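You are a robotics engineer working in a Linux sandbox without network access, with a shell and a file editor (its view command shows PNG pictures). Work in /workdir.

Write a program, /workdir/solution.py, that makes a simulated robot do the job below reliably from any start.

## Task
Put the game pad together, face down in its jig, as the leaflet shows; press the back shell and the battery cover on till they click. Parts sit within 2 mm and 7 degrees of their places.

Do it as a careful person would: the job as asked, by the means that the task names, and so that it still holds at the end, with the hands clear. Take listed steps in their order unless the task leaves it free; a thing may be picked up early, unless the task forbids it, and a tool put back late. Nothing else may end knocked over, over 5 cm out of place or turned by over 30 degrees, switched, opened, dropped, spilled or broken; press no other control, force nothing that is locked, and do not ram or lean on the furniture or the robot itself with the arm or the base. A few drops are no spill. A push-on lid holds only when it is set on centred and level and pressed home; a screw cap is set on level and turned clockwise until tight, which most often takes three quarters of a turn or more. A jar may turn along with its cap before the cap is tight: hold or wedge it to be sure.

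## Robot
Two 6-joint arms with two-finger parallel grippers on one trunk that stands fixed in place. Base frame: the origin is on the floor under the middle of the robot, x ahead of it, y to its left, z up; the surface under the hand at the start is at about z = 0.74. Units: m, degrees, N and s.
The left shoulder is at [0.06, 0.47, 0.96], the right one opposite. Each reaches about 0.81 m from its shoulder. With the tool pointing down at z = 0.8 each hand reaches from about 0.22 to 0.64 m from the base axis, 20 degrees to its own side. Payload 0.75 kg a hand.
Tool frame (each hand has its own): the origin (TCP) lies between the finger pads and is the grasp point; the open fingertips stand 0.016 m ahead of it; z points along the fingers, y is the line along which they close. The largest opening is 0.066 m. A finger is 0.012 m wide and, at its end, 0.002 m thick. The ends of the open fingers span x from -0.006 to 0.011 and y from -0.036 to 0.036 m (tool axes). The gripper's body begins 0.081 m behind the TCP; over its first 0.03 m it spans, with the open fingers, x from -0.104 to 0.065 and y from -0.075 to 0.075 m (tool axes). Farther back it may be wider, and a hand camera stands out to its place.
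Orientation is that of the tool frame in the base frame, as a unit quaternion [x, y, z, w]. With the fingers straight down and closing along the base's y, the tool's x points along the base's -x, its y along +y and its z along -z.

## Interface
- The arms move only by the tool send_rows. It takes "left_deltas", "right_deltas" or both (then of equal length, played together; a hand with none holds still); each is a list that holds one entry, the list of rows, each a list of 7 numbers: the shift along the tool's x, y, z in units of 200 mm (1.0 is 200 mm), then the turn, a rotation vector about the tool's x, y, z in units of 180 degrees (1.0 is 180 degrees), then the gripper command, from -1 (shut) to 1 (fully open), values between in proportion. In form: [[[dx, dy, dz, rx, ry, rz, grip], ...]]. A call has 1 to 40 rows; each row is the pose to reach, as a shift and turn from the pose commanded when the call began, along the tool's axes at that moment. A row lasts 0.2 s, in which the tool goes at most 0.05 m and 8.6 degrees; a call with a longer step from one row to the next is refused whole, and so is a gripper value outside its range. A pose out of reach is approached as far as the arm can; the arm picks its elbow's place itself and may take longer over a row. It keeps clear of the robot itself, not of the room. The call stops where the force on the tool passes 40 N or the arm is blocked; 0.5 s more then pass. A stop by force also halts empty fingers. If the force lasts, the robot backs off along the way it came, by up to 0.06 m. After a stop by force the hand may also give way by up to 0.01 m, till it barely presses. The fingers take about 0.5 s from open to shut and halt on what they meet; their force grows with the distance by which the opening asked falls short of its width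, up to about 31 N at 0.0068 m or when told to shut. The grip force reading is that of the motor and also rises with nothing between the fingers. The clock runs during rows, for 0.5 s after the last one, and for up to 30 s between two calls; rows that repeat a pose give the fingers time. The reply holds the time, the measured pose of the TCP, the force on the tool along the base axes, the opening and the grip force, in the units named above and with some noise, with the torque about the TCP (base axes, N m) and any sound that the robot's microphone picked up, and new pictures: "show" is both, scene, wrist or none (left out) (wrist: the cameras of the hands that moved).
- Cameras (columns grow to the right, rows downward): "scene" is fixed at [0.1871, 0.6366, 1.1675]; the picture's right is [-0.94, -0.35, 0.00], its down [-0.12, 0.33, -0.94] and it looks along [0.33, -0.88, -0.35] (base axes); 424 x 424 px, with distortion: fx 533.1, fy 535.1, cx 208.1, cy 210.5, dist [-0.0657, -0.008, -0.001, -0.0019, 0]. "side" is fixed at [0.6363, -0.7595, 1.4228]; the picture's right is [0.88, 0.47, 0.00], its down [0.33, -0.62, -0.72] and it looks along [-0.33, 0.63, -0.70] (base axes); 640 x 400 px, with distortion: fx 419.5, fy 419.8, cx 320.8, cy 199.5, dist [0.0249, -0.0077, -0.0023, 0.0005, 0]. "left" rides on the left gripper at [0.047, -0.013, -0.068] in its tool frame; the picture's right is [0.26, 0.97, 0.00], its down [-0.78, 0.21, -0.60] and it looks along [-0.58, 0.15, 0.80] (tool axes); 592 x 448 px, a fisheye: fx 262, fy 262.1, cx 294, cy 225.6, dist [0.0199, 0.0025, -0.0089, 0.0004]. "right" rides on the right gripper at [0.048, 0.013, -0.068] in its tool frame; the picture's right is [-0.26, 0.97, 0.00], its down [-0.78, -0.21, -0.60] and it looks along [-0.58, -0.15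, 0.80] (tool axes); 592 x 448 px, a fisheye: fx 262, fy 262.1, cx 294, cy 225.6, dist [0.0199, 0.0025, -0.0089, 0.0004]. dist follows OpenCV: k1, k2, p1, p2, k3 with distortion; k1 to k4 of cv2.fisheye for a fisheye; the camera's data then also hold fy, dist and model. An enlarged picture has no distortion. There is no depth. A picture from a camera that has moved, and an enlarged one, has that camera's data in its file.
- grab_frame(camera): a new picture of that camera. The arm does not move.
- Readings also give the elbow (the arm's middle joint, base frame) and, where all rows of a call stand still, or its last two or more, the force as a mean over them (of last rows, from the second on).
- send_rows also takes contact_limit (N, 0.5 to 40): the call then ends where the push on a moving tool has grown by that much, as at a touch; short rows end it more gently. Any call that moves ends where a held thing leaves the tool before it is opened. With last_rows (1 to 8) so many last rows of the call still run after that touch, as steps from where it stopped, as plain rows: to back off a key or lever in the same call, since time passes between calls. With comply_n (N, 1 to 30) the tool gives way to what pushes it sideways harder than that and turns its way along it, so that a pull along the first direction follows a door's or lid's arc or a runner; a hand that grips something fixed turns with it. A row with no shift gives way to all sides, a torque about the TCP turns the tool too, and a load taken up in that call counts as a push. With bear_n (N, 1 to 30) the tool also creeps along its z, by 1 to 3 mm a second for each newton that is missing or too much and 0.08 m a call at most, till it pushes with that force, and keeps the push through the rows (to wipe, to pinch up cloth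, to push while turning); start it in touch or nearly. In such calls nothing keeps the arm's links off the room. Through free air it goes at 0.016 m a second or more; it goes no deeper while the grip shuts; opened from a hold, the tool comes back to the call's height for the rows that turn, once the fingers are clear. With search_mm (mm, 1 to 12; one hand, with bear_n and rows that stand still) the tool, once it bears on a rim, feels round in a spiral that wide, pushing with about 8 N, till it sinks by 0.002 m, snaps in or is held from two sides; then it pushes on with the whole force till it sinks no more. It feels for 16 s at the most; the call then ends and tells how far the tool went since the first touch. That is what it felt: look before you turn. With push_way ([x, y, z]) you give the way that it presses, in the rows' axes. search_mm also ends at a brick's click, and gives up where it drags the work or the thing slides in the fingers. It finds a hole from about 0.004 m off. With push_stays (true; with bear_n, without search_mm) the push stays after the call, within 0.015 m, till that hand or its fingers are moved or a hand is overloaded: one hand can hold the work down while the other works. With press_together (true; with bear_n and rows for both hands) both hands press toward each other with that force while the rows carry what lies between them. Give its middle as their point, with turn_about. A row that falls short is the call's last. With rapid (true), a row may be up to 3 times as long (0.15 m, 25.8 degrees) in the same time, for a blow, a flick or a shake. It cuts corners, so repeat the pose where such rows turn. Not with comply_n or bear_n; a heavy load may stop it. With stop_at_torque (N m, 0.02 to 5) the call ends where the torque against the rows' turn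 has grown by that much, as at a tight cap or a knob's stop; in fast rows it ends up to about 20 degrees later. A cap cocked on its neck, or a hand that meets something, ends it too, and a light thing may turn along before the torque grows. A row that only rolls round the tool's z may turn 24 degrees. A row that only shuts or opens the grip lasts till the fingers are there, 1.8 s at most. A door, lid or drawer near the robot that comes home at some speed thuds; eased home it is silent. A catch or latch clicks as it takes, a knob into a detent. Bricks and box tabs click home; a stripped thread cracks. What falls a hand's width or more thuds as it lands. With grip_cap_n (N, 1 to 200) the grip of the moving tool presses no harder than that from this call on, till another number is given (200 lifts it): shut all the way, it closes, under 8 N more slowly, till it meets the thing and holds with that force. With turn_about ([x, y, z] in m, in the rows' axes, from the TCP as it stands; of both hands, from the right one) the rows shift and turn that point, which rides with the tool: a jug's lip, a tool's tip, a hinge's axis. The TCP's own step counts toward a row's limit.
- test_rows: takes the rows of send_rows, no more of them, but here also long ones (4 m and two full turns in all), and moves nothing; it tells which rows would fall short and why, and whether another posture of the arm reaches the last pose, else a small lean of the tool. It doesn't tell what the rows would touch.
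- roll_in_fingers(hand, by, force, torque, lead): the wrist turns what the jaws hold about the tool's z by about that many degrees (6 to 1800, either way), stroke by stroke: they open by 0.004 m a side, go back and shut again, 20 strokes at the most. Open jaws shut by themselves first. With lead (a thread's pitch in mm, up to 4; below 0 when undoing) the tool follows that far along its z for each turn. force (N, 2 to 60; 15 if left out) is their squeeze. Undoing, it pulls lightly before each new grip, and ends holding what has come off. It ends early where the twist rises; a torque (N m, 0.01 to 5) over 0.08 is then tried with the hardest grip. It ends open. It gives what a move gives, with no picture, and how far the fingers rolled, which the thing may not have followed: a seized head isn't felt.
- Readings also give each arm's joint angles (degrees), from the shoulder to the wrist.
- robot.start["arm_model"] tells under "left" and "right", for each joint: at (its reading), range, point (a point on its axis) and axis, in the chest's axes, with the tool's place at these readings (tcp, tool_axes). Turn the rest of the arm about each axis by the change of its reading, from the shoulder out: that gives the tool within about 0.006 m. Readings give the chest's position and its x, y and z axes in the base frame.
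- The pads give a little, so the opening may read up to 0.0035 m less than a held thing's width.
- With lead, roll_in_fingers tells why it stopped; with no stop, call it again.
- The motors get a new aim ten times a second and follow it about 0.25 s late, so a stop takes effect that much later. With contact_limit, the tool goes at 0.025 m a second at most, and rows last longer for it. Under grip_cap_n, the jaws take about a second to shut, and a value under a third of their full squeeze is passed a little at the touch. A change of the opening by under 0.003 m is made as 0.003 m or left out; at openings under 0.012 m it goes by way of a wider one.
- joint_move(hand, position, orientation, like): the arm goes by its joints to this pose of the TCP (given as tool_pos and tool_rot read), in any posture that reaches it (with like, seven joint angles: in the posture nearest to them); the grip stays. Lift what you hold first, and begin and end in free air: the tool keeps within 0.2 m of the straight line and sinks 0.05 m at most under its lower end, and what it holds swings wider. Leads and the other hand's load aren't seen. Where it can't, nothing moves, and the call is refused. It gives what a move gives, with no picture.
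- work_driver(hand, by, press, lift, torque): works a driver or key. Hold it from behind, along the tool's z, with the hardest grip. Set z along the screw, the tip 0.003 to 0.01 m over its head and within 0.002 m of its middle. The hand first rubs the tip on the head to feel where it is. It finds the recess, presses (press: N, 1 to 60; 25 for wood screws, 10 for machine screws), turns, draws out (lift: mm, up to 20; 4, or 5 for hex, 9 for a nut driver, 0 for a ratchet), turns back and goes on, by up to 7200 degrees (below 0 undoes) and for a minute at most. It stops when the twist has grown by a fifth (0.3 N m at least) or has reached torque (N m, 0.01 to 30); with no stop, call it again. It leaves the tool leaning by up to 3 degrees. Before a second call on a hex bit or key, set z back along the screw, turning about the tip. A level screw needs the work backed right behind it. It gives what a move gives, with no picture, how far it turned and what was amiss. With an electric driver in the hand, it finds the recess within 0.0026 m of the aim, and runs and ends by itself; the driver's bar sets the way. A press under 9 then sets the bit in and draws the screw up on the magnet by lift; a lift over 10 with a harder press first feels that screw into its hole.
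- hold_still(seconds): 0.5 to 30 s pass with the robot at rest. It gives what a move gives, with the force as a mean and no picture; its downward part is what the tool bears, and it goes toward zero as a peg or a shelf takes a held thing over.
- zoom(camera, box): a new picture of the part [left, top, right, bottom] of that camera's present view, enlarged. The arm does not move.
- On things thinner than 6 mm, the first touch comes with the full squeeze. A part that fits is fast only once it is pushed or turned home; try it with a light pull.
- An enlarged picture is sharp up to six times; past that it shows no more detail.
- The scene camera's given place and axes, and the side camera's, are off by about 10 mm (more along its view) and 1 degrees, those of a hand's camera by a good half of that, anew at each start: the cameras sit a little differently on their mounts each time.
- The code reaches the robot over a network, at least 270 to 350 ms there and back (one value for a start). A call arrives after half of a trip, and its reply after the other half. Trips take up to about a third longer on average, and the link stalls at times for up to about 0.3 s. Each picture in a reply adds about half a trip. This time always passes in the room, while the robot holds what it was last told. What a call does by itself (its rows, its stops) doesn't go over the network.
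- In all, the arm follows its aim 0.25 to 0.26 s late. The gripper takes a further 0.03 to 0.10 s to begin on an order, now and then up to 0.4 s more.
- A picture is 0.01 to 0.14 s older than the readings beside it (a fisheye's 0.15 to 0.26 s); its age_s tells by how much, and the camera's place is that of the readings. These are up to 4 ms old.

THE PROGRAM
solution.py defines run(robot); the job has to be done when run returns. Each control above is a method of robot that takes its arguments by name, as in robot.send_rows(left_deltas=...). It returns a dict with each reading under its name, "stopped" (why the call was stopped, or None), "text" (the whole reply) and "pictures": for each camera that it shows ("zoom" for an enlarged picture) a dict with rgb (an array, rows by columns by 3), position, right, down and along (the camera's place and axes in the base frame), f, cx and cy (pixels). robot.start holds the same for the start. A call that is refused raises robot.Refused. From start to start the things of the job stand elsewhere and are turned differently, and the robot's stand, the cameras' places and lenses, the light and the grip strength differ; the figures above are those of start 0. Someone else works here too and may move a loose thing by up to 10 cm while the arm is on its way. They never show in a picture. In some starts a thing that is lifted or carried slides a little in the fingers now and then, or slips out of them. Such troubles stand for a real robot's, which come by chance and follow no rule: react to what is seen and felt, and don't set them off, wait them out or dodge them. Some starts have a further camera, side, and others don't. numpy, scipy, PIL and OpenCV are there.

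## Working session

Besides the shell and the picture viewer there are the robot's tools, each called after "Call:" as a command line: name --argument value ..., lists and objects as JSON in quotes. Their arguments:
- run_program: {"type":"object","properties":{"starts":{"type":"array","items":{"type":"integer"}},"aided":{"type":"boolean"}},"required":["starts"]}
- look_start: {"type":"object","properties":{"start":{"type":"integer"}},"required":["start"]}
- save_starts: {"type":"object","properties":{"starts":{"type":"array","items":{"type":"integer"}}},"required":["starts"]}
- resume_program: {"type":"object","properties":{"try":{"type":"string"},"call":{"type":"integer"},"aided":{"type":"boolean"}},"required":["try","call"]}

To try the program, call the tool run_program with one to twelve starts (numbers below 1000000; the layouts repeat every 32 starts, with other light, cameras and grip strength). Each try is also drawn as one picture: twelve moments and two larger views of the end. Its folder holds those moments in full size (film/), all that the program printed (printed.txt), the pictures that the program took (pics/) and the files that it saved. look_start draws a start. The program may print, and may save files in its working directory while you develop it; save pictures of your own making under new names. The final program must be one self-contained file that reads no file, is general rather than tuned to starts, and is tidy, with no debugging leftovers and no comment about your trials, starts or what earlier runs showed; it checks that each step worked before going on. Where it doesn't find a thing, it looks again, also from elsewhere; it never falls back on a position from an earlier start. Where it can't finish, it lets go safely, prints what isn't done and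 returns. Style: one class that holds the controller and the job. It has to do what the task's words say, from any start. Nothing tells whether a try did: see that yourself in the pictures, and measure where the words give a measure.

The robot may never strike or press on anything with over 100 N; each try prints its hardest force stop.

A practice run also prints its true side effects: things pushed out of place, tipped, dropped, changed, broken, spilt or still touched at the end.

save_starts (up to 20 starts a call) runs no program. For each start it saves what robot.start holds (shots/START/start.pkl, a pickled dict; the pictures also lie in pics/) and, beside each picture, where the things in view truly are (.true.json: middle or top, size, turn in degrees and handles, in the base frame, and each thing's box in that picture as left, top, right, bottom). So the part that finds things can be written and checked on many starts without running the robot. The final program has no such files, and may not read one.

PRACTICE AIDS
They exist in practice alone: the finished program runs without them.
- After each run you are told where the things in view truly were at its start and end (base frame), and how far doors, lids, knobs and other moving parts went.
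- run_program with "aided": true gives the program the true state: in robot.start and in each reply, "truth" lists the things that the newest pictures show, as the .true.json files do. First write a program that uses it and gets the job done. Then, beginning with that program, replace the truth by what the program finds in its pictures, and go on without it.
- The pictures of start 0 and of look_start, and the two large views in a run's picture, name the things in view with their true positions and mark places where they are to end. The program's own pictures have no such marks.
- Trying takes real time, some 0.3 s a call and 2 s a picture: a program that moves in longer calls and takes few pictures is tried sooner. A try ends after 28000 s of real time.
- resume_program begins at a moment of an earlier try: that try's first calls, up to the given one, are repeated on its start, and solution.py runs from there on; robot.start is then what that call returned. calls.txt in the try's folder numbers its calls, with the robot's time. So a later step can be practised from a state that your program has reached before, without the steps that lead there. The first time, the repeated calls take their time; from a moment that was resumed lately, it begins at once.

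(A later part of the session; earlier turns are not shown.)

```bash
cd /workdir && sed -n 1,480p core.py
```

```text
"""Put the game pad together in its jig.

Lengths are in millimetres. A pose is a 4 x 4 matrix; a part's frame lies in the middle of its
underside, with x along its length and z up. A hand's frame lies between the ends of its
fingers, with the axes of the tool.
"""
from contextlib import suppress
from types import SimpleNamespace as Record

import cv2
import numpy as np
from numpy.linalg import inv, norm
from scipy import ndimage
from scipy.optimize import least_squares
from scipy.spatial import ConvexHull
from scipy.spatial.transform import Rotation


# ---------------------------------------------------------------------------- geometry

def rotation(vector):
    return cv2.Rodrigues(np.array(vector, float))[0]


def pose(position=(0, 0, 0), axes=np.eye(3)):
    matrix = np.eye(4)
    matrix[:3, :3], matrix[:3, 3] = axes, position
    return matrix


def flat(x=0, y=0, z=0, yaw=0):
    """A level pose, turned by yaw degrees."""
    return pose((x, y, z), rotation((0, 0, np.radians(yaw))))


def downward(position, heading, tilt):
    """A hand pose with the fingers leaning from straight down toward the heading."""
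    return flat(*position, heading) @ pose(axes=rotation((0, -np.radians(tilt), 0)) @ np.diag([-1.0, 1.0, -1.0]))


def step(change):
    """The pose for a small shift and rotation vector."""
    return pose(change[:3], rotation(change[3:]))


def difference(start, end):
    """The shift and rotation vector from start to end, in the axes of start."""
    relative = inv(start) @ end
    return np.r_[relative[:3, 3], Rotation.from_matrix(relative[:3, :3]).as_rotvec()]


def apply(matrix, points):
    return points @ matrix[:3, :3].T + matrix[:3, 3]


def spread(x, y, z, tilt, yaw, pitch=None):
    """The covariance of a pose from its standard deviations in millimetres and degrees."""
    return np.diag(np.r_[x, y, z, np.radians([tilt, pitch or tilt, yaw])] ** 2)


def carry_spread(covariance, placed):
    """The covariance of a pose in its own axes, from that of the frame in which it is placed."""
    back = placed[:3, :3].T
    adjoint = np.block([[back, back @ np.cross(placed[:3, 3], np.eye(3))], [np.zeros((3, 3)), back]])
    return adjoint @ covariance @ adjoint.T


def lean(matrix):
    """By how many degrees a pose's z leans from the upright."""
    return np.degrees(np.arccos(np.clip(matrix[..., 2, 2], -1, 1)))


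def lowest_tip(hand):
    """The height of the lowest corner of the fingertips."""
    return hand[2, 3] - 5 * abs(hand[2, 0])


def wrap(angle):
    return (angle + np.pi) % (2 * np.pi) - np.pi


def ramp(value, low, high):
    return np.clip((value - low) / (high - low), 0, 1)


def outline(length, width, radius, z, at=(0, 0), corner_points=9):
    """The points of a level rectangle with round corners."""
    points = []
    for quarter, signs in enumerate([(1, 1), (-1, 1), (-1, -1), (1, -1)]):
        angles = (quarter + np.linspace(0, 1, corner_points)) * np.pi / 2
        centre = np.multiply(signs, (length / 2 - radius, width / 2 - radius)) + at
        points.append(centre + radius * np.c_[np.cos(angles), np.sin(angles)])
    points = np.vstack(points)
    return np.c_[points, np.full(len(points), z)]


def circle(radius, z, at=(0, 0)):
    return outline(2 * radius, 2 * radius, radius, z, at)


def solid(*outlines, hollow=False):
    """The convex body round some outlines. A hollow one hides nothing."""
    points = np.vstack(outlines)
    planes = np.unique(ConvexHull(points).equations.round(5), axis=0)
    return Record(points=points, planes=planes, hollow=hollow)


def block(length, width, radius, bottom, top, at=(0, 0), bevels=(0, 0), corner_points=9, hollow=False):
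    """An upright body, bevelled at the bottom and at the top."""
    levels = [(bevels[0], bottom), (0, bottom + bevels[0]), (0, top - bevels[1]), (bevels[1], top)]
    return solid(*[outline(length - 2 * inset, width - 2 * inset, max(radius - inset, 0.3 * radius), z, at,
                           corner_points) for inset, z in levels], hollow=hollow)


def peg(radius, bottom, top, at=(0, 0), bevels=(0, 0)):
    return block(2 * radius, 2 * radius, radius, bottom, top, at, bevels)


def surface(shape, placed):
    """The corner points of a shape at a pose."""
    return apply(placed, np.vstack([body.points for body in shape.solids]))


def postures(shape):
    """The poses in which a shape can rest on level ground, with its middle over the origin; upright first."""
    profile = surface(shape, np.eye(4))[:, 1:]
    hull, poses = ConvexHull(profile), []
    for (y, z, offset), (a, b) in zip(hull.equations, hull.simplices):
        if y > -0.01 and norm(profile[a] - profile[b]) > 5.5:
            axes = rotation((-np.arctan2(y, -z), 0, 0))
            poses.append(pose((0, -axes[1, 2] * shape.size[2] / 2, -offset), axes))
    return sorted(poses, key=lean)


# ---------------------------------------------------------------------------- the parts

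PINS = [(-24, -18), (24, -18), (-60, 18), (60, 18)]
CATCHES = [(14, 3, (0, -26)), (14, 3, (0, 26)), (3, 14, (-70, 0)), (3, 14, (70, 0))]
DIAMOND = np.array([(12, 0), (0, 12), (-12, 0), (0, -12)])
CROSS = [(x, y) for a, b in [(1, 0), (0, 1), (-1, 0), (0, -1)]
         for x, y in np.array([(13.88, -4.88), (13.88, 4.88), (4.88, 4.88)]) @ [(a, b), (-b, a)]]


# Solids give a part's outline. Marks are borders of its colour and creases are other sharp edges.
SHAPES = {
    'front shell': Record(
        size=(146, 58, 19),
        solids=[block(146, 58, 14.1, 14.9, 19, hollow=True)]
        + [solid(circle(1.5, 18.7, at), circle(1.5, 25.5, at), circle(0.6, 28, at)) for at in PINS],
        marks=[circle(5.64, 16, at) for at in DIAMOND + (42, 0)] + [circle(3.87, 16, (x, -6)) for x in (-9, 9)]
        + [np.array([(x - 42, y, 16) for x, y in CROSS])],
        creases=[outline(142, 54, 12.1, 19)]),
    'button': Record(
        size=(13, 13, 11.5), marks=[], creases=[circle(6.57, 11)],
        solids=[peg(6.57, 8.7, 11.5, bevels=(0, 0.5)), peg(5.27, 0, 8.7, bevels=(1.2, 0))]),
    'key': Record(
        size=(31, 31, 11.5), marks=[], creases=[circle(15.55, 10.8)],
        solids=[peg(15.55, 8.5, 11.5, bevels=(0, 0.7))]
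        + [block(*sides, 0.1, 0, 8.5, bevels=(0.9, 0), corner_points=2) for sides in [(27.1, 9.1), (9.1, 27.1)]]),
    'strip': Record(
        size=(32, 11, 10.4), marks=[], creases=[outline(31.85, 11, 3, 10.1)],
        solids=[block(31.85, 11, 3, 8, 10.4, bevels=(0.4, 0.3))]
        + [peg(3.55, 0, 8, (x, 0), bevels=(0.6, 0)) for x in (-9, 9)]),
    'rubber': Record(
        size=(44, 44, 4), solids=[block(43.9, 43.9, 5.1, 0, 2.45)], creases=[outline(43.9, 43.9, 5.1, 2.45)],
        marks=[circle(2.62, 3.25, at) for at in DIAMOND] + [circle(2, 2.45, (x, -x)) for x in (-18, 18)]),
    'board': Record(
        size=(132, 46, 7), solids=[block(132.1, 45.9, 6, 0.9, 1.5)], creases=[],
        marks=[circle(2, 1.5, at) for at in PINS]),
    'back shell': Record(
        size=(146, 58, 18),
        solids=[block(146, 58, 14.1, 0, 13.7, bevels=(0, 0.3)), block(46, 29.9, 2, 13.7, 18, hollow=True)],
        marks=[outline(5.1, 6.1, 0.1, 13.9, (x, 0)) for x in (-6.5, 6.5)],
        creases=[outline(42, 26, 0.3, 18), outline(145.7, 57.7, 14, 13.6)]),
    'battery': Record(
        size=(41, 25, 9), marks=[], creases=[],
        solids=[block(40.75, 24.8, 0.9, 0, 9, bevels=(0.7, 0.7), corner_points=2)]),
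    'cover': Record(
        size=(50, 34, 12), marks=[], creases=[outline(46.4, 30.4, 0.5, 0), outline(48.7, 32.7, 1.8, 11.9)],
        solids=[block(50.3, 34.3, 2.6, 0, 11.9, bevels=(0, 0.8))]),
}

# What each kind of part looks like: its shape and its colour.
KINDS = {
    'front shell': ('front shell', 'teal'), 'direction key': ('key', 'dark'), 'start strip': ('strip', 'dark'),
    'orange button': ('button', 'orange'), 'cream button': ('button', 'cream'), 'rubber': ('rubber', 'white'),
    'board': ('board', 'green'), 'back shell': ('back shell', 'teal'), 'battery': ('battery', 'yellow'),
    'cover': ('cover', 'teal'),
}

TOPPLING = ('direction key', 'start strip', 'orange button', 'cream button', 'cover')

# The jig with the front shell in it, from the outside in, for keeping the fingers clear.
JIG = [outline(193.5, 79.2, 2, 4.8), outline(158.8, 70.8, 18, 14.9), outline(146, 58, 14, 19), outline(142, 54, 12, 16),
       *[outline(length, width, 0.5, 23, at) for length, width, at in CATCHES], *[circle(1.5, 28, at) for at in PINS]]

FLOOR = block(146, 58, 14, 1, 16)

# How each shape may be gripped: the force, the heights of the fingertips in its frame (the first is
# preferred) and the grips, each as the hand's heading, the width between the fingers and a shift along the heading.
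ALL_ROUND = range(0, 360, 15)
GRIPS = {
    'button': (24, (7.5, 8.7), [(heading, 13, 0) for heading in ALL_ROUND]),
    'key': (24, (7.3, 8.5), [(heading, 31, 0) for heading in ALL_ROUND]),
    'strip': (24, (6.5, 8), [(heading, 32, shift) for heading in (90, 270) for shift in (0, 2.5)] + [(0, 11, 0), (180, 11, 0)]),
    'rubber': (12, (-2, 0), [(heading, 44, shift) for heading in (0, 90, 180, 270) for shift in (0, -8)]),
    'board': (16, (-2, 0), [(heading, 46, shift) for heading in (0, 180) for shift in (18, -18, -35)]),
    'back shell': (16, (6,), [(heading, 58, shift) for heading in (0, 180) for shift in (0, -15, -30)]),
    'battery': (16, (4.5,), [(0, 25, 0), (90, 41, 0), (180, 25, 0), (270, 41, 0)]),
    'cover': (12, (5,), [(0, 34, 0), (90, 50, 0), (180, 34, 0), (270, 50, 0)]),
}

# Where each shape may be pressed on.
PRESS_SPOTS = {
    'button': [(0, 0, 11.5)], 'key': [(0, 0, 11.5)], 'strip': [(-7, 0, 10.4), (7, 0, 10.4)],
    'rubber': [(-10, 10, 2.5), (10, -10, 2.5)], 'board': [(-48, -4, 1.5), (48, -4, 1.5)],
    'back shell': [(0, 0, 13.9), (-50, 0, 13.7), (50, 0, 13.7)], 'battery': [(-10, 0, 9), (10, 0, 9)],
    'cover': [(0, 0, 11.9), (-14, 0, 11.9), (14, 0, 11.9)],
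}

# The leaflet's steps: the part, what it goes onto, its seat there, the turns at which it fits,
# how far above the seat it begins to engage and whether it has to click.
STEPS = [Record(kind=kind, base=base, seat=seat, turns=turns, entry=entry, clicks=clicks)
         for kind, base, seat, turns, entry, clicks in [
    ('direction key', 'front shell', flat(-42, 0, 7.5), (0, 90, 180, 270), 8.5, False),
    ('start strip', 'front shell', flat(0, -6, 8), (0, 180), 8, False),
    ('orange button', 'front shell', flat(30, 0, 7.4), ALL_ROUND, 8.6, False),
    ('orange button', 'front shell', flat(42, -12, 7.4), ALL_ROUND, 8.6, False),
    ('cream button', 'front shell', flat(42, 12, 7.4), ALL_ROUND, 8.6, False),
    ('cream button', 'front shell', flat(54, 0, 7.4), ALL_ROUND, 8.6, False),
    ('rubber', 'front shell', flat(-42, 0, 19), (0, 180), 9, False),
    ('rubber', 'front shell', flat(42, 0, 19), (90, 270), 9, False),
    ('board', 'front shell', flat(0, 0, 23), (0,), 5, False),
    ('back shell', 'front shell', flat(0, 0, 19), (0, 180), 4.5, True),
    ('battery', 'back shell', flat(0, 0, 13.9), (0, 180), 4.1, False),
    ('cover', 'back shell', flat(0, 0, 13.7), (0, 180), 4.5, True),
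]]

TABLE_HEIGHT = 740.0
REST_HEIGHT = 13.5
WORK_RADIUS = 420.0                                          # how far from the jig parts are sought and laid
MAP_CORNER, MAP_SIZE = np.array([200, -560]), (600, 1120)    # the top view: 1 mm a cell, rows along x
JOINTS = [0, 1, 3, 4, 5, 6]                                  # the readings that belong to real joints
SHOULDER, WRIST = 1, [3, 4, 5]
FULL_OPENING = 66.0
WRIST_TO_TIPS = 216.0
ARM_LENGTH = 606.0
PICK_GAP, RELEASE_GAP = 9.0, 4.0                             # how much wider than a part the fingers open
GOOD_MATCH = 0.84
TOPPLED = 35.0                                               # degrees of lean
RELAY_COST = 9.0
MAX_REACH = 585.0                                            # from the shoulder to the wrist


class Unreachable(RuntimeError):
    """The arm cannot take a pose."""


class GamePadAssembler:
    """Controls both arms and does the job."""

    def __init__(self, robot):
        self.robot = robot
        self.arms = [self.describe_arm(name) for name in ('left', 'right')]
        self.busy = self.arms[1]  # the arm that has the middle of the table
        self.table = TABLE_HEIGHT
        self.shell = None       # the front shell's record, as for a part
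        self.parts = []         # the loose ones
        self.fitted = []
        self.sightings = []     # (arm, joint angles, pose of the shell in the camera's frame)
        self.clicked = False    # whether a catch was heard to take since the last part was picked up
        self.mat = None         # which map cells belong to the work area
        self.clutter = None     # how high the things that are no parts may stand, per map cell

    # ------------------------------------------------------------------------ kinematics

    def describe_arm(self, name):
        start = self.robot.start
        model, chest = start['arm_model'][name], np.array(start['chest position'])
        axes = np.array(model['axis'])[JOINTS]
        points = (np.array(model['point'])[JOINTS] + chest) * 1000
        arm = Record(
            name=name, side=1 if name == 'left' else -1, axes=axes / norm(axes, axis=1)[:, None], points=points,
            shoulder=points[1], zero=np.radians(model['at'])[JOINTS], limits=np.radians(model['range'])[JOINTS],
            home=pose((model['tcp'] + chest) * 1000, Rotation.from_matrix(np.transpose(model['tool_axes'])).as_matrix()),
            aim=None, grip=FULL_OPENING, bias=np.zeros(6), slack=np.zeros(6), errors=np.zeros(12), white=None)
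        arm.limits[3], arm.limits[4, 0] = (-2, 2), 0    # the wrist never flips over
        self.read(arm, start)
        picture = start['pictures'][name]
        camera = Rotation.from_matrix(np.transpose([picture['right'], picture['down'], picture['along']]))
        arm.mount = inv(self.forward(arm, arm.q)[0]) @ pose(np.multiply(picture['position'], 1000), camera.as_matrix())
        arm.tips = inv(arm.mount) @ flat(3, 0, 16)
        return arm

    @staticmethod
    def forward(arm, q):
        """The tool's pose and Jacobian at the given joint readings."""
        chain, axes, points = np.eye(4), [], []
        for axis, point, angle in zip(arm.axes, arm.points, q - arm.zero):
            axes.append(chain[:3, :3] @ axis)
            points.append(apply(chain, point))
            turn = rotation(axis * angle)
            chain = chain @ pose(point - turn @ point, turn)
        tool = chain @ arm.home
        return tool, np.vstack([np.cross(axes, tool[:3, 3] - points).T, np.transpose(axes)])

    def tool_error(self, arm, q, goal):
        tool, jacobian = self.forward(arm, q)
        turn = Rotation.from_matrix(goal[:3, :3] @ tool[:3, :3].T).as_rotvec()
        return np.r_[goal[:3, 3] - tool[:3, 3], turn], jacobian

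    def inverse(self, arm, goal, q):
        for _ in range(30):
            error, jacobian = self.tool_error(arm, q, goal)
            if norm(error[:3]) < 0.005 and norm(error[3:]) < 2e-5:
                return q
            change = np.linalg.lstsq(jacobian, error, rcond=1e-6)[0]
            q = q + change * min(1, 0.2 / np.abs(change).max())
        raise Unreachable('a pose is out of reach')

    def camera_pose(self, arm, q, errors=None):
        """Where the hand camera truly is, given the errors of the joints' zeros and of its mount."""
        errors = arm.errors if errors is None else errors
        return self.forward(arm, q + errors[:6])[0] @ arm.mount @ step(errors[6:])

    def hand_pose(self, arm):
        return self.camera_pose(arm, arm.q) @ arm.tips

    def joints_for(self, arm, hand, near):
        tool = hand @ inv(arm.mount @ step(arm.errors[6:]) @ arm.tips)
        q = self.inverse(arm, tool, near + arm.errors[:6]) - arm.errors[:6]
        if (q < arm.limits[:, 0]).any() or (q > arm.limits[:, 1]).any():
            raise Unreachable('a pose is beyond the range of a joint')
        return q

    @staticmethod
    def reach(arm, hands):
        """How far the wrist is from the shoulder at these hand poses."""
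        return norm(hands[..., :3, 3] - WRIST_TO_TIPS * hands[..., :3, 2] - arm.shoulder, axis=-1)

    @staticmethod
    def bearings(arm, hands):
        """The direction from the shoulder to the hand, and the hand's heading from that direction."""
        azimuth = np.arctan2(hands[..., 1, 3] - arm.shoulder[1], hands[..., 0, 3] - arm.shoulder[0])
        return azimuth, wrap(np.arctan2(-hands[..., 0, 1], hands[..., 1, 1]) - azimuth)

    def strain(self, arm, hands, leeway=0):
        """How awkward the hand poses are for the arm; infinite where it must not go."""
        reach, turn = self.reach(arm, hands), np.degrees(self.bearings(arm, hands)[1])
        wrist = hands[..., :3, 3] - WRIST_TO_TIPS * hands[..., :3, 2] - arm.shoulder
        out = norm(wrist[..., :2], axis=-1)
        droop = np.arccos(np.clip(reach / ARM_LENGTH, 0, 1)) - np.arctan2(wrist[..., 2], out)
        outward = (wrist[..., :2] * hands[..., :2, 2]).sum(-1) / out
        bend = np.degrees(np.arctan2(-hands[..., 2, 2], outward) - droop)
        cost = ((reach - 520).clip(0) / 20) ** 2 + (turn / 80) ** 2 + ((25 - bend).clip(0) / 10) ** 2
        return np.where((reach < MAX_REACH + leeway) & (np.abs(turn) < 135 + leeway) & (bend > 10 - leeway / 2) & (bend < 100), cost, np.inf)

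    # ------------------------------------------------------------------------ motion

    def read(self, arm, reply):
        """Take the arm's state from a reply. The joint and tool readings together beat their rounding."""
        q = np.radians(reply[f'{arm.name}_joint angles'])[JOINTS]
        tool = pose(np.multiply(reply[f'{arm.name}_tool_pos'], 1000),
                    Rotation.from_quat(reply[f'{arm.name}_tool_rot']).as_matrix())
        error, jacobian = self.tool_error(arm, q, tool)
        weights = 1 / np.repeat([0.1, 7e-4], 3)
        system = np.vstack([jacobian * weights[:, None], np.eye(6) / 5.5e-4])
        arm.q = q + np.linalg.lstsq(system, np.r_[error * weights, np.zeros(6)], rcond=None)[0]
        arm.opening = reply[f'{arm.name}_opening'] * 1000

    def dead_band(self, arm, q):
        """How far each joint sags from its aim, and how far the aim must lead to overcome its friction."""
        lever = norm((self.forward(arm, q)[0][:3, 3] - arm.shoulder)[:2]) / 1000
        sag = np.radians([0, 2.8 * lever, 0.32, 0, 0.07, 0]) + arm.bias
        return sag, np.radians([0.16, 0.55 + 1.3 * lever, 0.47, 0.1, 0.2, 0.15]) + arm.slack

    def take_aim(self, arm):
        """Command the arm to stay where it is, so that the commanded pose is known."""
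        arm.aim = self.forward(arm, arm.q - self.dead_band(arm, arm.q)[0])[0]
        self.read(arm, self.robot.joint_move(hand=arm.name, position=(arm.aim[:3, 3] / 1000).tolist(),
                                             orientation=Rotation.from_matrix(arm.aim[:3, :3]).as_quat().tolist()))

    def send(self, arm, aims, **options):
        """Play the tool poses as rows. Returns the last reply; a stop drops the rows after it."""
        rows = []
        for aim in aims:
            last = rows[-1] if rows else arm.aim
            change = difference(last, aim)
            count = int(max(norm(change[:3]) / 45, norm(change[3:]) / 0.14)) + 1
            rows += [last @ step(change * (i + 1) / count) for i in range(count)]
        for batch in np.array_split(rows, -(-len(rows) // 40)):
            deltas = [[*(difference(arm.aim, row) / np.repeat([200, np.pi], 3)).tolist(),
                       2 * float(arm.grip) / FULL_OPENING - 1] for row in batch]
            reply = self.robot.send_rows(**{f'{arm.name}_deltas': [deltas]}, **options)
            self.read(arm, reply)
            self.clicked |= any(sound in reply['text'] for sound in ('snap', 'click'))
            arm.aim = batch[-1]
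            astray = difference(self.forward(arm, arm.q)[0], arm.aim)
            if reply['stopped'] or norm(astray[:3]) > 60 or norm(astray[3:]) > 0.25:
                self.take_aim(arm)
                break
        return reply

    def route(self, arm, waypoints, pace):
        """Joint angles along straight lines through the hand poses, at most pace apart."""
        path, start = [arm.q], self.hand_pose(arm)
        for end in waypoints:
            swing = sum(self.bearings(arm, end)) - sum(self.bearings(arm, start))
            tilt = difference(start, pose(axes=rotation((0, 0, -swing))) @ end)[3:]
            shift = end[:3, 3] - start[:3, 3]
            count = int(1.5 * max(norm(shift) / pace, abs(swing) / 0.12, norm(tilt) / 0.09)) + 1
            for share in (1 - np.cos(np.linspace(0, np.pi, count + 1)[1:])) / 2:
                axes = rotation((0, 0, swing * share)) @ start[:3, :3] @ rotation(tilt * share)
                q = self.joints_for(arm, pose(start[:3, 3] + shift * share, axes), path[-1])
                path += list(np.linspace(path[-1], q, int(np.abs(q - path[-1]).max() / 0.2) + 2)[1:])
            start = end
        return path

    def follow(self, arm, path, touching):
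        """Take the joints along a path.

        The aim leads each joint by its friction. At the end it goes to the middle of the dead
        band, where the joint does not creep. Free moves also refine the dead band's model.
        """
        aims, lead = [], np.zeros(6)
        for before, q in zip(path, path[1:]):
            sag, band = self.dead_band(arm, q)
            lead = np.clip(lead + 15 * (q - before), -band, band)
            if not aims:
                aims.append(before - sag + 0.8 * lead)
            aims.append(q - sag + lead)
        aims += [aims[-1], path[-1] - sag]
        reply = self.send(arm, [self.forward(arm, q)[0] for q in aims])
        if not touching and not reply['stopped']:
            miss = np.clip(arm.q - path[-1], -0.006, 0.006)
            arm.bias += 0.15 * miss
            arm.slack = np.clip(arm.slack - 0.05 * miss * lead / band, -0.001, 0.003)
        return reply

    def move(self, arm, *waypoints, pace=35, touching=False):
        return self.follow(arm, self.route(arm, waypoints, pace), touching)

    def creep(self, arm, goal, point, joints, touching=False, stir=0):
        """Make a small move with only some joints, while friction holds the others.

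        The point that rides with the hand goes where the goal pose has it; the wrist alone cannot
        set its height. With stir, the wrist then feels round in a spiral of that radius.
        """
        hand = self.hand_pose(arm)
        now = apply(hand @ inv(goal), point)
        tool, jacobian = self.forward(arm, arm.q + arm.errors[:6])
        jacobian[:3] += np.cross(jacobian[3:].T, now - tool[:3, 3]).T

        def turns(change, moving):
            weights = np.array([1, 1, SHOULDER in moving, 12, 12, 60])
            return np.eye(6)[:, moving] @ np.linalg.pinv((jacobian[:, moving].T * weights).T) @ (change * weights)

        end = arm.q + turns(np.r_[point - now, hand[:3, :3] @ difference(hand, goal)[3:]], joints)
        path = list(np.linspace(arm.q, end, int(norm(point - now) / 1.5) + 2))
        if stir:
            spiral = stir * np.linspace(0.3, 1, 24) * np.exp(2j * np.pi * np.arange(24) / 8)
            path += [end + turns(np.r_[spot.real, spot.imag, np.zeros(4)], WRIST) for spot in spiral] + [end]
        return self.follow(arm, path, touching)

    def travel(self, arm, goal, height):
        """Go to a pose, crossing the table with the fingertips at least that far above it.

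        Where the wrist cannot swing straight round, it takes an easy posture on the way.
        """
        start, end = (flat(z=max(0, self.table + height - hand[2, 3])) @ hand for hand in (self.hand_pose(arm), goal))
        try:
            self.move(arm, start, end, goal)
        except Unreachable:
            middle = self.easiest_hand((start + end)[:3, 3] / 2 + (0, 0, 70), 0, [arm])[1]
            self.move(arm, start, middle, end, goal)

    def set_grip(self, arm, opening, **options):
        arm.grip = float(np.clip(opening, 0, FULL_OPENING))
        self.send(arm, [arm.aim], **options)
```

```bash
cd /workdir && sed -n 480,930p core.py
```

```text
    def park(self, arm):
        self.travel(arm, downward((310, arm.side * 330, self.table + 190), 0, 0), 130)

    # ------------------------------------------------------------------------ pictures

    def photograph(self, arm, points=None):
        """A picture from the hand camera: the whole view, or enlarged round the given points."""
        if points is None:
            picture = self.robot.grab_frame(camera=arm.name)['pictures'][arm.name]
        else:
            wide = self.robot.start['pictures'][arm.name]
            height, width = wide['rgb'].shape[:2]
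            pixels = self.project(Record(lens=wide), apply(inv(self.camera_pose(arm, arm.q)), points))
            low, high = np.clip([pixels.min(0), pixels.max(0)], (60, 0), (width - 60, height))
            half = np.clip((high - low).max() / 2, 50, height / 2 - 20)
            centre = np.clip((low + high) / 2, half, np.subtract((width, height), half))
            box = [int(value) for value in np.r_[centre - half, centre + half]]
            picture = self.robot.zoom(camera=arm.name, box=box)['pictures']['zoom']
        return Record(arm=arm, q=arm.q, opening=arm.opening, lens=picture, rgb=picture['rgb'].astype(np.float32))

    @staticmethod
    def project(view, points):
        """The pixels of points that are given in the camera's frame."""
        lens = view.lens
        if lens.get('model') == 'fisheye':
            radius = np.maximum(norm(points[..., :2], axis=-1), 1e-9)
            angle = np.arctan2(radius, points[..., 2])
            scale = angle * np.polyval([*lens['dist'][::-1], 1], angle ** 2) / radius
        else:
            scale = 1 / np.maximum(points[..., 2], 1e-3)
        return points[..., :2] * scale[..., None] * lens['f'] + (lens['cx'], lens['cy'])

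    @staticmethod
    def sample(image, pixels, border=cv2.BORDER_REPLICATE):
        return cv2.remap(image, pixels.astype(np.float32), None, cv2.INTER_LINEAR, borderMode=border)

    @staticmethod
    def tints(rgb, blur=1.0):
        """The logarithms of red over green, of blue over green and of the brightness."""
        levels = np.log(cv2.GaussianBlur(rgb, (0, 0), blur) + 4)
        return np.dstack([levels[..., 0] - levels[..., 1], levels[..., 2] - levels[..., 1], levels.mean(2)])

    @staticmethod
    def commonest_tint(tints):
        """The tint that prevails among the bright pixels, which is the table's."""
        bright = tints[tints[:, 2] > np.percentile(tints[:, 2], 90) - 0.6]
        tint = np.median(bright, axis=0)
        for _ in range(5):
            tint = np.median(bright[norm(bright[:, :2] - tint[:2], axis=1) < 0.06], axis=0)
        return tint

    @staticmethod
    def colour_map(tints, colour):
        """How well each pixel matches a colour, from 0 to 1. The tints are relative to the table's."""
        red, blue, light = np.moveaxis(tints, 2, 0)
        warm = red - blue
        return {
            'table': lambda: ramp(np.hypot(red, blue), 0.05, 0.03) * ramp(light, -0.7, -0.5),
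            'teal': lambda: ramp(red, -0.07, -0.16) * ramp(blue - 0.25 * red, -0.05, 0),
            'green': lambda: ramp(red, -0.04, -0.14) * ramp(blue - 0.25 * red, -0.02, -0.07),
            'orange': lambda: ramp(red, 0.16, 0.26) * ramp(red + 0.7 * blue, 0.04, 0.1),
            'yellow': lambda: ramp(blue, -0.18, -0.3) * ramp(red + 0.6 * blue, 0, -0.05),
            'cream': lambda: ramp(warm + 0.4 * light.clip(0), 0.11, 0.17) * ramp(warm, 0.45, 0.35) * ramp(red, 0, 0.04),
            'white': lambda: ramp(red, 0.015, 0.035) * ramp(warm, 0.25, 0.15) * ramp(light, -0.5, -0.3),
            'dark': lambda: (ramp(light - 12 * red.clip(0, 0.05), -0.7, -0.85) * ramp(red, -0.14, -0.05)
                             * ramp(warm, 0.35, 0.2)),
        }[colour]().astype(np.float32)

    # ------------------------------------------------------------------------ fitting shapes to pictures

    @staticmethod
    def fingers(opening, length=60, margin=0.0):
        """The ends of both fingers, as bodies in the hand's frame."""
        corners = []
        for back in (-margin, length):
            near, far = 5.03 + 0.194 * back + margin, -5.03 - 0.342 * back - margin
            inner = opening / 2 - 0.08 + 0.095 * back - margin
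            outer = opening / 2 + 1.42 + 0.459 * back + margin
            corners += [(x, y, -back) for x in (near, far) for y in (inner, outer)]
        return [solid(np.multiply(corners, (1, side, 1))) for side in (1, -1)]

    @staticmethod
    def hidden(body, eye, points, behind=False):
        """Which points the body hides from the eye; with behind, also those that it stands behind."""
        normals, offsets = body.planes[:, :3], body.planes[:, 3] + 0.05
        slopes = (points - eye) @ normals.T
        crossings = -(normals @ eye + offsets) / np.where(np.abs(slopes) < 1e-9, 1e-9, slopes)
        enter = np.where(slopes < 0, crossings, 0).max(1)
        leave = np.where(slopes >= 0, crossings, np.inf).min(1)
        return enter < (leave if behind else np.minimum(leave, 1))

    def visible_edges(self, view, shape, placed, obstacles):
        """Points on the shape's edges that the camera sees at that pose in its frame.

        Returns the points, their pixels, the edges' normals in the picture (pointing away from
        the part's colour) and their types: 0 for an outline, 1 for a mark, 2 for a crease.
        """
        loops = []
        for body in shape.solids:
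            rays = apply(placed, body.points)
            image = np.float32(rays[:, :2] / rays[:, 2:].clip(1))
            loops.append((body.points[cv2.convexHull(image, clockwise=True, returnPoints=False)[:, 0]], 0))
        loops += [(loop[::-1], 1) for loop in shape.marks] + [(loop, 2) for loop in shape.creases]
        points, ahead, types = [], [], []
        for loop, kind in loops:
            loop = np.vstack([loop, loop[:1]])
            along = np.r_[0, np.cumsum(norm(np.diff(loop, axis=0), axis=1))]
            places = np.linspace(0.03, along[-1], int(np.clip(along[-1] / 0.8, 12, 200)), endpoint=False)
            for target, offset in ((points, 0), (ahead, 0.02)):
                target.append(np.transpose([np.interp(places + offset, along, column) for column in loop.T]))
            types.append(np.full(len(places), kind))
        points, ahead, types = np.vstack(points), np.vstack(ahead), np.concatenate(types)
        in_camera = apply(placed, points)
        pixels = self.project(view, in_camera)
        tangents = self.project(view, apply(placed, ahead)) - pixels
        normals = tangents[:, ::-1] * (-1, 1) / norm(tangents, axis=1)[:, None].clip(1e-9)
        seen = ((pixels > 4) & (pixels < np.subtract(view.rgb.shape[1::-1], 4))).all(1)
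        for bodies, frame, behind in [(shape.solids, placed, False), *obstacles]:
            for body in bodies:
                if not body.hollow and seen.any():
                    seen[seen] = ~self.hidden(body, inv(frame)[:3, 3], apply(inv(frame), in_camera[seen]), behind)
        return points[seen], pixels[seen], normals[seen], types[seen]

    def edge_offsets(self, image, pixels, normals, radius):
        """How far along its normal each edge truly lies, in pixels, and how distinct it is."""
        offsets = np.linspace(-1.3, 1.3, 41) * radius[:, None]
        profiles = np.mean([self.sample(image, (pixels + side * normals[:, ::-1] * (1, -1))[:, None]
                                        + offsets[..., None] * normals[:, None]) for side in (-1.5, 0, 1.5)], axis=0)
        if image.ndim == 2:
            response = ndimage.correlate1d(profiles, np.r_[np.ones(5), 0, -np.ones(5)] / 5, axis=1).clip(0)
        else:
            slopes = norm(np.gradient(profiles, axis=1), axis=2) / (offsets[:, 1:2] - offsets[:, :1])
            response = np.sqrt(slopes / 10)
        peaks = (response[:, 1:-1] >= response[:, 2:]) & (response[:, 1:-1] > response[:, :-2])
        nearness = np.exp(-(offsets / radius[:, None]) ** 2 * (0.5 if image.ndim == 2 else 1.0))
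        scores = (response * nearness)[:, 1:-1] * peaks
        rows, best = np.arange(len(pixels)), scores.argmax(1) + 1
        before, top, after = (response[rows, best + i] for i in (-1, 0, 1))
        fraction = np.clip(0.5 * (before - after) / np.minimum(before - 2 * top + after, -1e-6), -1, 1)
        return offsets[rows, best] + fraction * 0.065 * radius, ramp(top, 0.2, 0.6) * (scores.max(1) > 0)

    def refine(self, view, shape, start, guess, covariance, stages, obstacles):
        """Pull a shape's pose onto the picture's edges, in stages of (image, search radius).

        Returns the pose, the share of edge points that match and how many more match than miss.
        """
        placed, prior = start, inv(covariance)
        for image, radius in stages:
            points, pixels, normals, types = self.visible_edges(view, shape, placed, obstacles)
            if len(points) < 15:
                return Record(pose=guess, match=0.0, support=-np.inf)
            reach = np.maximum(radius * view.lens['f'] / apply(placed, points)[:, 2], 2.5)
            offsets, strength = self.edge_offsets(image, pixels, normals, reach)
            if image.ndim == 2:
                strength *= types <= (radius <= 4)
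            strength *= min(1, (8 if radius > 1 else 50) / len(points))
            jacobian = np.transpose([((self.project(view, apply(placed @ step(change), points)) - pixels)
                                      * normals).sum(1) for change in np.eye(6) * 1e-4]) * 1e4
            noise, change, pull = np.maximum(reach / 5, 0.7), np.zeros(6), prior @ difference(guess, placed)
            for softness in (4, 2, 1, 1, 1):
                misses = (offsets - jacobian @ change) / noise
                weights = strength / (1 + (misses / softness) ** 2) / noise ** 2
                change = np.linalg.solve((jacobian.T * weights) @ jacobian + prior, jacobian.T @ (weights * offsets) - pull)
            placed = placed @ step(change)
        matched = (strength > 0.3 * strength.max()) & (np.abs(misses) < 1.5)
        change = difference(guess, placed)
        return Record(pose=placed, match=matched.mean(), support=(2 * matched - 1).sum() - change @ prior @ change / 2)

    def fit(self, view, shape, colour, guess, covariance, obstacles=(), turns=(0,)):
        """Fit a shape to a picture, from a guess of its pose in the camera's frame.

        One search first follows the border of the part's colour, another only sharp edges. The
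        better one is tried again at each of the turns (degrees) that the part may have. Besides
        what refine gives, the result tells how much of the part's top has the right colour.
        """
        tints = self.tints(view.rgb, 1.5)
        tints -= np.r_[view.arm.white[:2], np.percentile(tints[..., 2], 80)].astype(np.float32)
        colours = self.colour_map(tints, colour)
        edges = cv2.GaussianBlur(np.sqrt(view.rgb / view.rgb.mean() * 30000), (0, 0), 0.8)
        doubt = np.sqrt(np.diag(covariance))
        widest = min(3 * doubt[:3].max() + doubt[3:].max() * shape.size[0], 0.7 * shape.size[0])
        fine = [(edges, radius) for radius in (1.2, 0.8, 0.5, 0.35, 0.3)]
        searches = [[(colours, radius) for radius in (30, 15, 15, 8, 8, 4, 4, 2) if radius <= widest],
                    [(edges, radius) for radius in (4, 4, 2.5, 2) if radius <= widest]]
        best = max((self.refine(view, shape, guess, guess, covariance, stages, obstacles)
                    for stages in [searches[0] + fine, searches[1] + fine, fine[1:]]), key=lambda result: result.support)
        others = [self.refine(view, shape, best.pose @ flat(yaw=turn), guess @ flat(yaw=turn), covariance, fine, obstacles)
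                  for turn in turns[1:]]
        best = max([best, *others], key=lambda result: result.support)
        _, pixels, normals, types = self.visible_edges(view, shape, best.pose, obstacles)
        inside = (pixels - normals * 1.5 * view.lens['f'] / best.pose[2, 3])[types == 0]
        best.tone = 1.0
        if len(inside):
            rim, middle = self.sample(colours, np.array([inside, (inside + inside.mean(0)) / 2])).mean(1)
            best.tone = min(rim, middle + 0.15)
        return best

    def finger_obstacles(self, view):
        return [(self.fingers(view.opening, margin=0.8), view.arm.tips, True)]

    @staticmethod
    def corners(shape, margin):
        length, width, height = shape.size
        return np.vstack([outline(length + 2 * margin, width + 2 * margin, width / 4 + margin, z, corner_points=3)
                          for z in (-margin / 2, height + margin / 2)])

    # ------------------------------------------------------------------------ finding things on the table

    def top_view(self, view, height):
        """The tints of a wide picture, laid flat on a level at that height above the table."""
        cells = np.moveaxis(np.indices(MAP_SIZE), 0, 2) + MAP_CORNER
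        points = apply(inv(self.camera_pose(view.arm, view.q)), np.dstack([cells, np.full(MAP_SIZE, self.table + height)]))
        tints = self.tints(self.sample(view.rgb, self.project(view, points), cv2.BORDER_CONSTANT))
        if view.arm.white is None:
            view.arm.white = self.commonest_tint(self.tints(view.rgb)[60:260, 200:400].reshape(-1, 3))
        tints -= view.arm.white.astype(np.float32)
        bare = (np.hypot(tints[..., 0], tints[..., 1]) < 0.04) & (tints[..., 2] > -0.8)
        coarse = np.float32([np.where(bare, tints[..., 2], 0)[::4, ::4], bare[::4, ::4]])
        total, count = ndimage.gaussian_filter(coarse, (0, 6, 6))
        tints[..., 2] -= cv2.resize(total / (count + 1e-3), MAP_SIZE[::-1])
        return tints

    def detect(self, view, kinds):
        """Patches in a wide picture that have the colour and size of these kinds of part.

        A plausible one also has the expected details and lies on the bare table or on the rest.
        """
        tints = self.top_view(view, 8)
        eye = self.camera_pose(view.arm, view.q)[:3, 3]
        table = self.colour_map(tints, 'table')
        ground = np.zeros(MAP_SIZE) if self.mat is None else self.ground_map(None)
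        found = []
        for kind in kinds:
            shape, colour = SHAPES[KINDS[kind][0]], KINDS[kind][1]
            mask = ndimage.binary_opening(self.colour_map(tints, colour) > 0.5, iterations=2)
            for contour in cv2.findContours(mask.astype(np.uint8), cv2.RETR_EXTERNAL, cv2.CHAIN_APPROX_NONE)[0]:
                (column, row), sides, angle = cv2.minAreaRect(contour)
                centre = np.add((row, column), MAP_CORNER)
                slant = norm(centre - eye[:2]) / (eye[2] - self.table)
                base = min(self.map_value(ground, centre), 40)
                size = (np.sort(sides)[::-1] + 1) * (1 - max(base - 8, 0) / (eye[2] - self.table))
                excess = (size - shape.size[:2]) / (5 + 0.09 * np.array(shape.size[:2]))
                excess /= np.where(excess > 0, 1 + slant, 1)
                fill = cv2.contourArea(contour) / max(sides[0] * sides[1], 1)
                if abs(excess[0]) > 1.3 or not -2.5 < excess[1] < 1.5 or fill < 0.45 or slant > 2:
                    continue
                patch = cv2.drawContours(np.zeros(MAP_SIZE, np.uint8), [contour], 0, 1, -1)
                distance = cv2.distanceTransform(1 - patch, cv2.DIST_L2, 3)
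                surround, beyond = (table[(distance > near) & (distance < near + 6)].mean() for near in (4, 28))
                pierced = (norm(np.argwhere(patch > mask) - (row, column), axis=1) > 25).sum() > 25
                light = tints[cv2.erode(patch, np.ones((9, 9))) > 0, 2]
                plausible = np.abs(excess).max() < 1 and fill > 0.6 and {
                    'rubber': len(light) and np.median(light) - light.min() > 0.5, 'board': True,
                    'front shell': pierced and beyond > 0.45 and surround < 0.65,
                    'back shell': surround > 0.45 and not pierced}.get(kind, surround > 0.45)
                if kind in ('rubber', 'board') and surround < 0.75:
                    base = max(base, REST_HEIGHT)
                seen_at = base + (17 if kind == 'front shell' else 0.55 * shape.size[2])
                centre += (eye[:2] - centre) * (seen_at - 8) / (eye[2] - self.table - 8)
                yaw = 90 - angle if sides[0] > sides[1] else -angle
                found.append(Record(kind=kind, shape=shape, colour=colour, pose=flat(*centre, self.table + base, yaw),
                                    plausible=plausible, doubt=slant + norm(excess) + 3 * (not plausible)))
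        return found

    def front_shells(self, views):
        found = [part for view in views for part in self.detect(view, ['front shell']) if part.plausible]
        return sorted(found, key=lambda part: part.doubt)

    def unknown_parts(self, views, kinds):
        """What may be parts of these kinds in the wide pictures and is not yet known, the likeliest first."""
        found = []
        for part in sorted((part for view in views for part in self.detect(view, kinds)), key=lambda part: part.doubt):
            place = part.pose[:3, 3]
            known = any(other.colour == part.colour and norm((other.pose[:3, 3] - place)[:2]) < 4 + other.shape.size[1] / 2
                        for other in self.fitted + self.parts + found if other.kind != 'back shell' or part.kind != 'cover')
            if not known and (self.mat is None or self.map_value(self.mat, place)):
                found.append(part)
        return found

    def overviews(self, arm, shift=0):
        """Wide pictures of the arm's side of the table."""
        views = []
        for x, y, heading, tilt in [(350, 70, 25, 0), (440, 130, 10, 10), (440, 300, 0, 5), (350, 300, -5, 0)]:
            self.travel(arm, downward((x, arm.side * (y + shift), self.table + 170), -arm.side * heading, tilt), 130)
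            views.append(self.photograph(arm))
        return views

    def map_clutter(self, views):
        """Map the work area. What is not bare table stands low within it, and tall beyond the table's borders."""
        bare = np.max([self.colour_map(self.top_view(view, 0), 'table') for view in views], axis=0) > 0.5
        bare = ndimage.binary_opening(bare, iterations=3) | self.footprint(apply(self.shell.pose, outline(220, 105, 5, 0)))
        whole = bare.copy()
        for part in self.parts:
            raised = part.pose[2, 3] > self.table + 4
            patch = self.footprint(apply(part.pose, self.corners(part.shape, 35 if raised else 14)))
            whole |= patch & (part.shape.size[0] > 40)
            bare |= patch & (not raised)
        labels = ndimage.label(whole)[0]
        whole = ndimage.binary_fill_holes(labels == np.bincount(labels[whole]).argmax())
        distances = norm(np.moveaxis(np.indices(MAP_SIZE), 0, 2) + MAP_CORNER - self.shell.pose[:2, 3], axis=2)
        self.mat = ndimage.binary_erosion(whole, iterations=10) & (distances < WORK_RADIUS)
        low = ndimage.binary_opening(whole & ~bare, iterations=4)
        near_edge = np.flatnonzero(whole.sum(1) > 300)[0]
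        whole[:near_edge + 20] = True
        self.clutter = np.clip(2.5 * ndimage.distance_transform_edt(~whole), (REST_HEIGHT - 2) * low, 130)

    def survey(self, views):
        """Note the loose parts and the clutter round the jig."""
        off_jig = self.height_map(None, 3) == 0
        self.parts = [part for part in self.unknown_parts(views, list(KINDS)[1:])
                      if part.plausible and self.map_value(off_jig, part.pose[:3, 3])]
        self.map_clutter(views)
        self.parts = [part for part in self.parts if self.map_value(self.mat, part.pose[:3, 3])]

    # ------------------------------------------------------------------------ calibration

    def measure_fingers(self, arm):
        """Find the fingertips in the camera's frame."""
        self.set_grip(arm, 30)
        shape = Record(size=(30, 30, 1), solids=self.fingers(arm.opening, length=45), marks=[], creases=[])
        ends = np.array([(x, y, z) for x in (-9, 9) for y in (-27, 27) for z in (6, -14)])
        view = self.photograph(arm, apply(self.hand_pose(arm), ends))
        result = self.fit(view, shape, 'dark', arm.tips, spread(5, 5, 5, 0.7, 0.7))
        self.set_grip(arm, FULL_OPENING)
        if result.match > 0.6:
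            arm.tips = result.pose
        return result.match > 0.6

    def viewpoints(self, arm):
        """Hand poses, varied in heading and tilt, from which the camera sees the front shell."""
        centre = apply(self.shell.pose, np.array([0, 0, 17]))
        azimuth = np.degrees(self.bearings(arm, self.shell.pose)[0])
        camera = inv(arm.tips)
        ray = camera[:3, :3] @ (0, -0.28, 0.96)
        poses = []
        for turn, tilts, nearest in [(0, (25, 35, 45), 170), (45, (10, 25, 40), 190), (25, (35, 45), 280),
                                     (-25, (40, 45), 200), (-45, (10, 25, 40), 190), (0, (0, 10, 20, 30), 200)]:
            options = [downward(centre, azimuth + turn, tilt) @ pose(-camera[:3, 3] - distance * ray)
                       for tilt in tilts for distance in range(nearest, nearest + 150, 25)]
            poses += [hand for hand in options if self.strain(arm, hand) < 8 and hand[0, 3] > 240][:1]
        return poses

    def solve_calibration(self):
        """Fit the errors of both arms, and the front shell's place, to all sightings of that shell."""
        doubts = np.tile(np.r_[np.radians([1, 1.2, 1.2, 2, 2, 4]), 5, 5, 5, np.radians([0.6] * 3)], 2)
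        noise = np.repeat([0.5, np.radians(0.15)], 3)

        def residuals(values):
            errors, shell = dict(zip(('left', 'right'), values[:24].reshape(2, 12))), flat(*values[24:])
            misses = [difference(shell, self.camera_pose(arm, q, errors[arm.name]) @ seen) / noise
                      for arm, q, seen in self.sightings]
            return np.r_[np.ravel(misses), values[:24] / doubts, (values[26] - TABLE_HEIGHT) / 3]

        shell = self.shell.pose
        start = np.r_[self.arms[0].errors, self.arms[1].errors, shell[:3, 3], np.degrees(np.arctan2(shell[1, 0], shell[0, 0]))]
        values = least_squares(residuals, start, x_scale=np.r_[doubts, 5, 5, 5, 1], loss='soft_l1', f_scale=2).x
        self.arms[0].errors, self.arms[1].errors = values[:24].reshape(2, 12)
        self.shell.pose, self.table = flat(*values[24:]), values[26]

    def calibrate(self, arm):
        """Learn the arm's errors by looking at the front shell from several sides."""
        count, shell = 0, self.shell
        for hand in self.viewpoints(arm) * 2:
            self.travel(arm, hand, 90)
            guess, doubt = shell.pose, spread(5, 5, 4, 1.5, 2)
            if count == 0:
                guess = (self.front_shells([self.photograph(arm)]) + [shell])[0].pose
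                doubt = spread(7, 7, 8, 3, 4)
            view = self.photograph(arm, apply(guess, self.corners(shell.shape, 15)))
            camera = self.camera_pose(arm, view.q)
            result = self.fit(view, shell.shape, 'teal', inv(camera) @ guess, doubt, self.finger_obstacles(view), (0, 180))
            if result.match > 0.8:
                if not self.sightings:
                    shell.pose = camera @ result.pose
                self.sightings.append((arm, view.q, result.pose))
                self.solve_calibration()
                count += 1
                if count == 6:
                    break
        if count < 3:
            raise RuntimeError(f'the {arm.name} camera does not get a clear view of the front shell')

    def prepare(self):
        """Look over the table, calibrate both arms and find the parts."""
        views = []
        for arm in self.arms:
            self.take_aim(arm)
            self.park(arm)
        for shift in (0, 50):
            for arm in self.arms:
                views += self.overviews(arm, shift)
            shells = self.front_shells(views)
            if shells:
                break
        else:
            raise RuntimeError('the front shell is not to be seen')
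        self.shell = shells[0]
        for arm in self.arms:
            self.travel(arm, downward((400, arm.side * 170, self.table + 90), -arm.side * 50, 0), 90)
            self.measure_fingers(arm)
            self.calibrate(arm)
            self.park(arm)
        self.survey(views)

    # ------------------------------------------------------------------------ planning

    @staticmethod
    def map_cells(points):
        return np.clip(np.rint(points[..., :2] - MAP_CORNER).astype(int), 0, np.subtract(MAP_SIZE, 1))

    def map_value(self, layer, points):
        cells = self.map_cells(points)
        return layer[cells[..., 0], cells[..., 1]]

    def footprint(self, points):
        """The map's cells under the convex body round some points."""
        hull = cv2.convexHull(self.map_cells(points)[:, ::-1].astype(np.int32))
        return cv2.fillConvexPoly(np.zeros(MAP_SIZE, np.uint8), hull, 1) > 0

    def height_map(self, without, margin):
        """How high the jig and the parts but one stand above the table, widened by the margin."""
        heights = np.zeros(MAP_SIZE, np.float32)
        bodies = [apply(self.shell.pose, points) for points in JIG]
        others = [apply(part.pose, body.points) for part in self.fitted + self.parts if part is not without
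                  for body in part.shape.solids]
        for index, points in enumerate(bodies + others):
            layer = self.footprint(points)
            top = points[:, 2].max() - self.table
            heights[layer] = top if index < len(bodies) else np.maximum(heights[layer], top)
        return cv2.dilate(heights, cv2.getStructuringElement(cv2.MORPH_ELLIPSE, (2 * margin + 1,) * 2))

    def ground_map(self, without):
        """How high a part would lie that has fallen there."""
        return np.maximum(self.height_map(without, 0), self.clutter)

    def needed_lift(self, heights, hands, closed, opened):
        """How much higher the hand would have to be to touch nothing, between these two openings."""
        back, across = np.reshape(np.meshgrid([0, 3, 7, 12, 20, 35, 60], np.linspace(0, 1, 5)), (2, -1))
        x = 5 + 0.194 * back - across * (10 + 0.536 * back)
        fingers = [(x, side * (opened / 2 + 1.5 + 0.46 * back), -back) for side in (1, -1)]
        fingers += [(x[back == 0], np.full(5, side * closed / 2), np.zeros(5)) for side in (1, -1)]
        body = [(x, y, z) for x in (-104, -50, 0, 65) for y in (-75, -35, 0, 35, 75) for z in (-97, -160, -240)]
        body += [(60, y, -80) for y in (-25, 0, 25)]
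        points = np.einsum('...ij,nj->...ni', hands[..., :3, :3], np.vstack([np.hstack(fingers).T, body])) + hands[..., None, :3, 3]
        return (self.map_value(heights, points) + self.table - points[..., 2]).max(-1)

    @staticmethod
    def grips(kind):
        """The ways to hold a part: the hand's pose in the part's frame, and what speaks against each."""
        force, levels, sides = GRIPS[KINDS[kind][0]]
```

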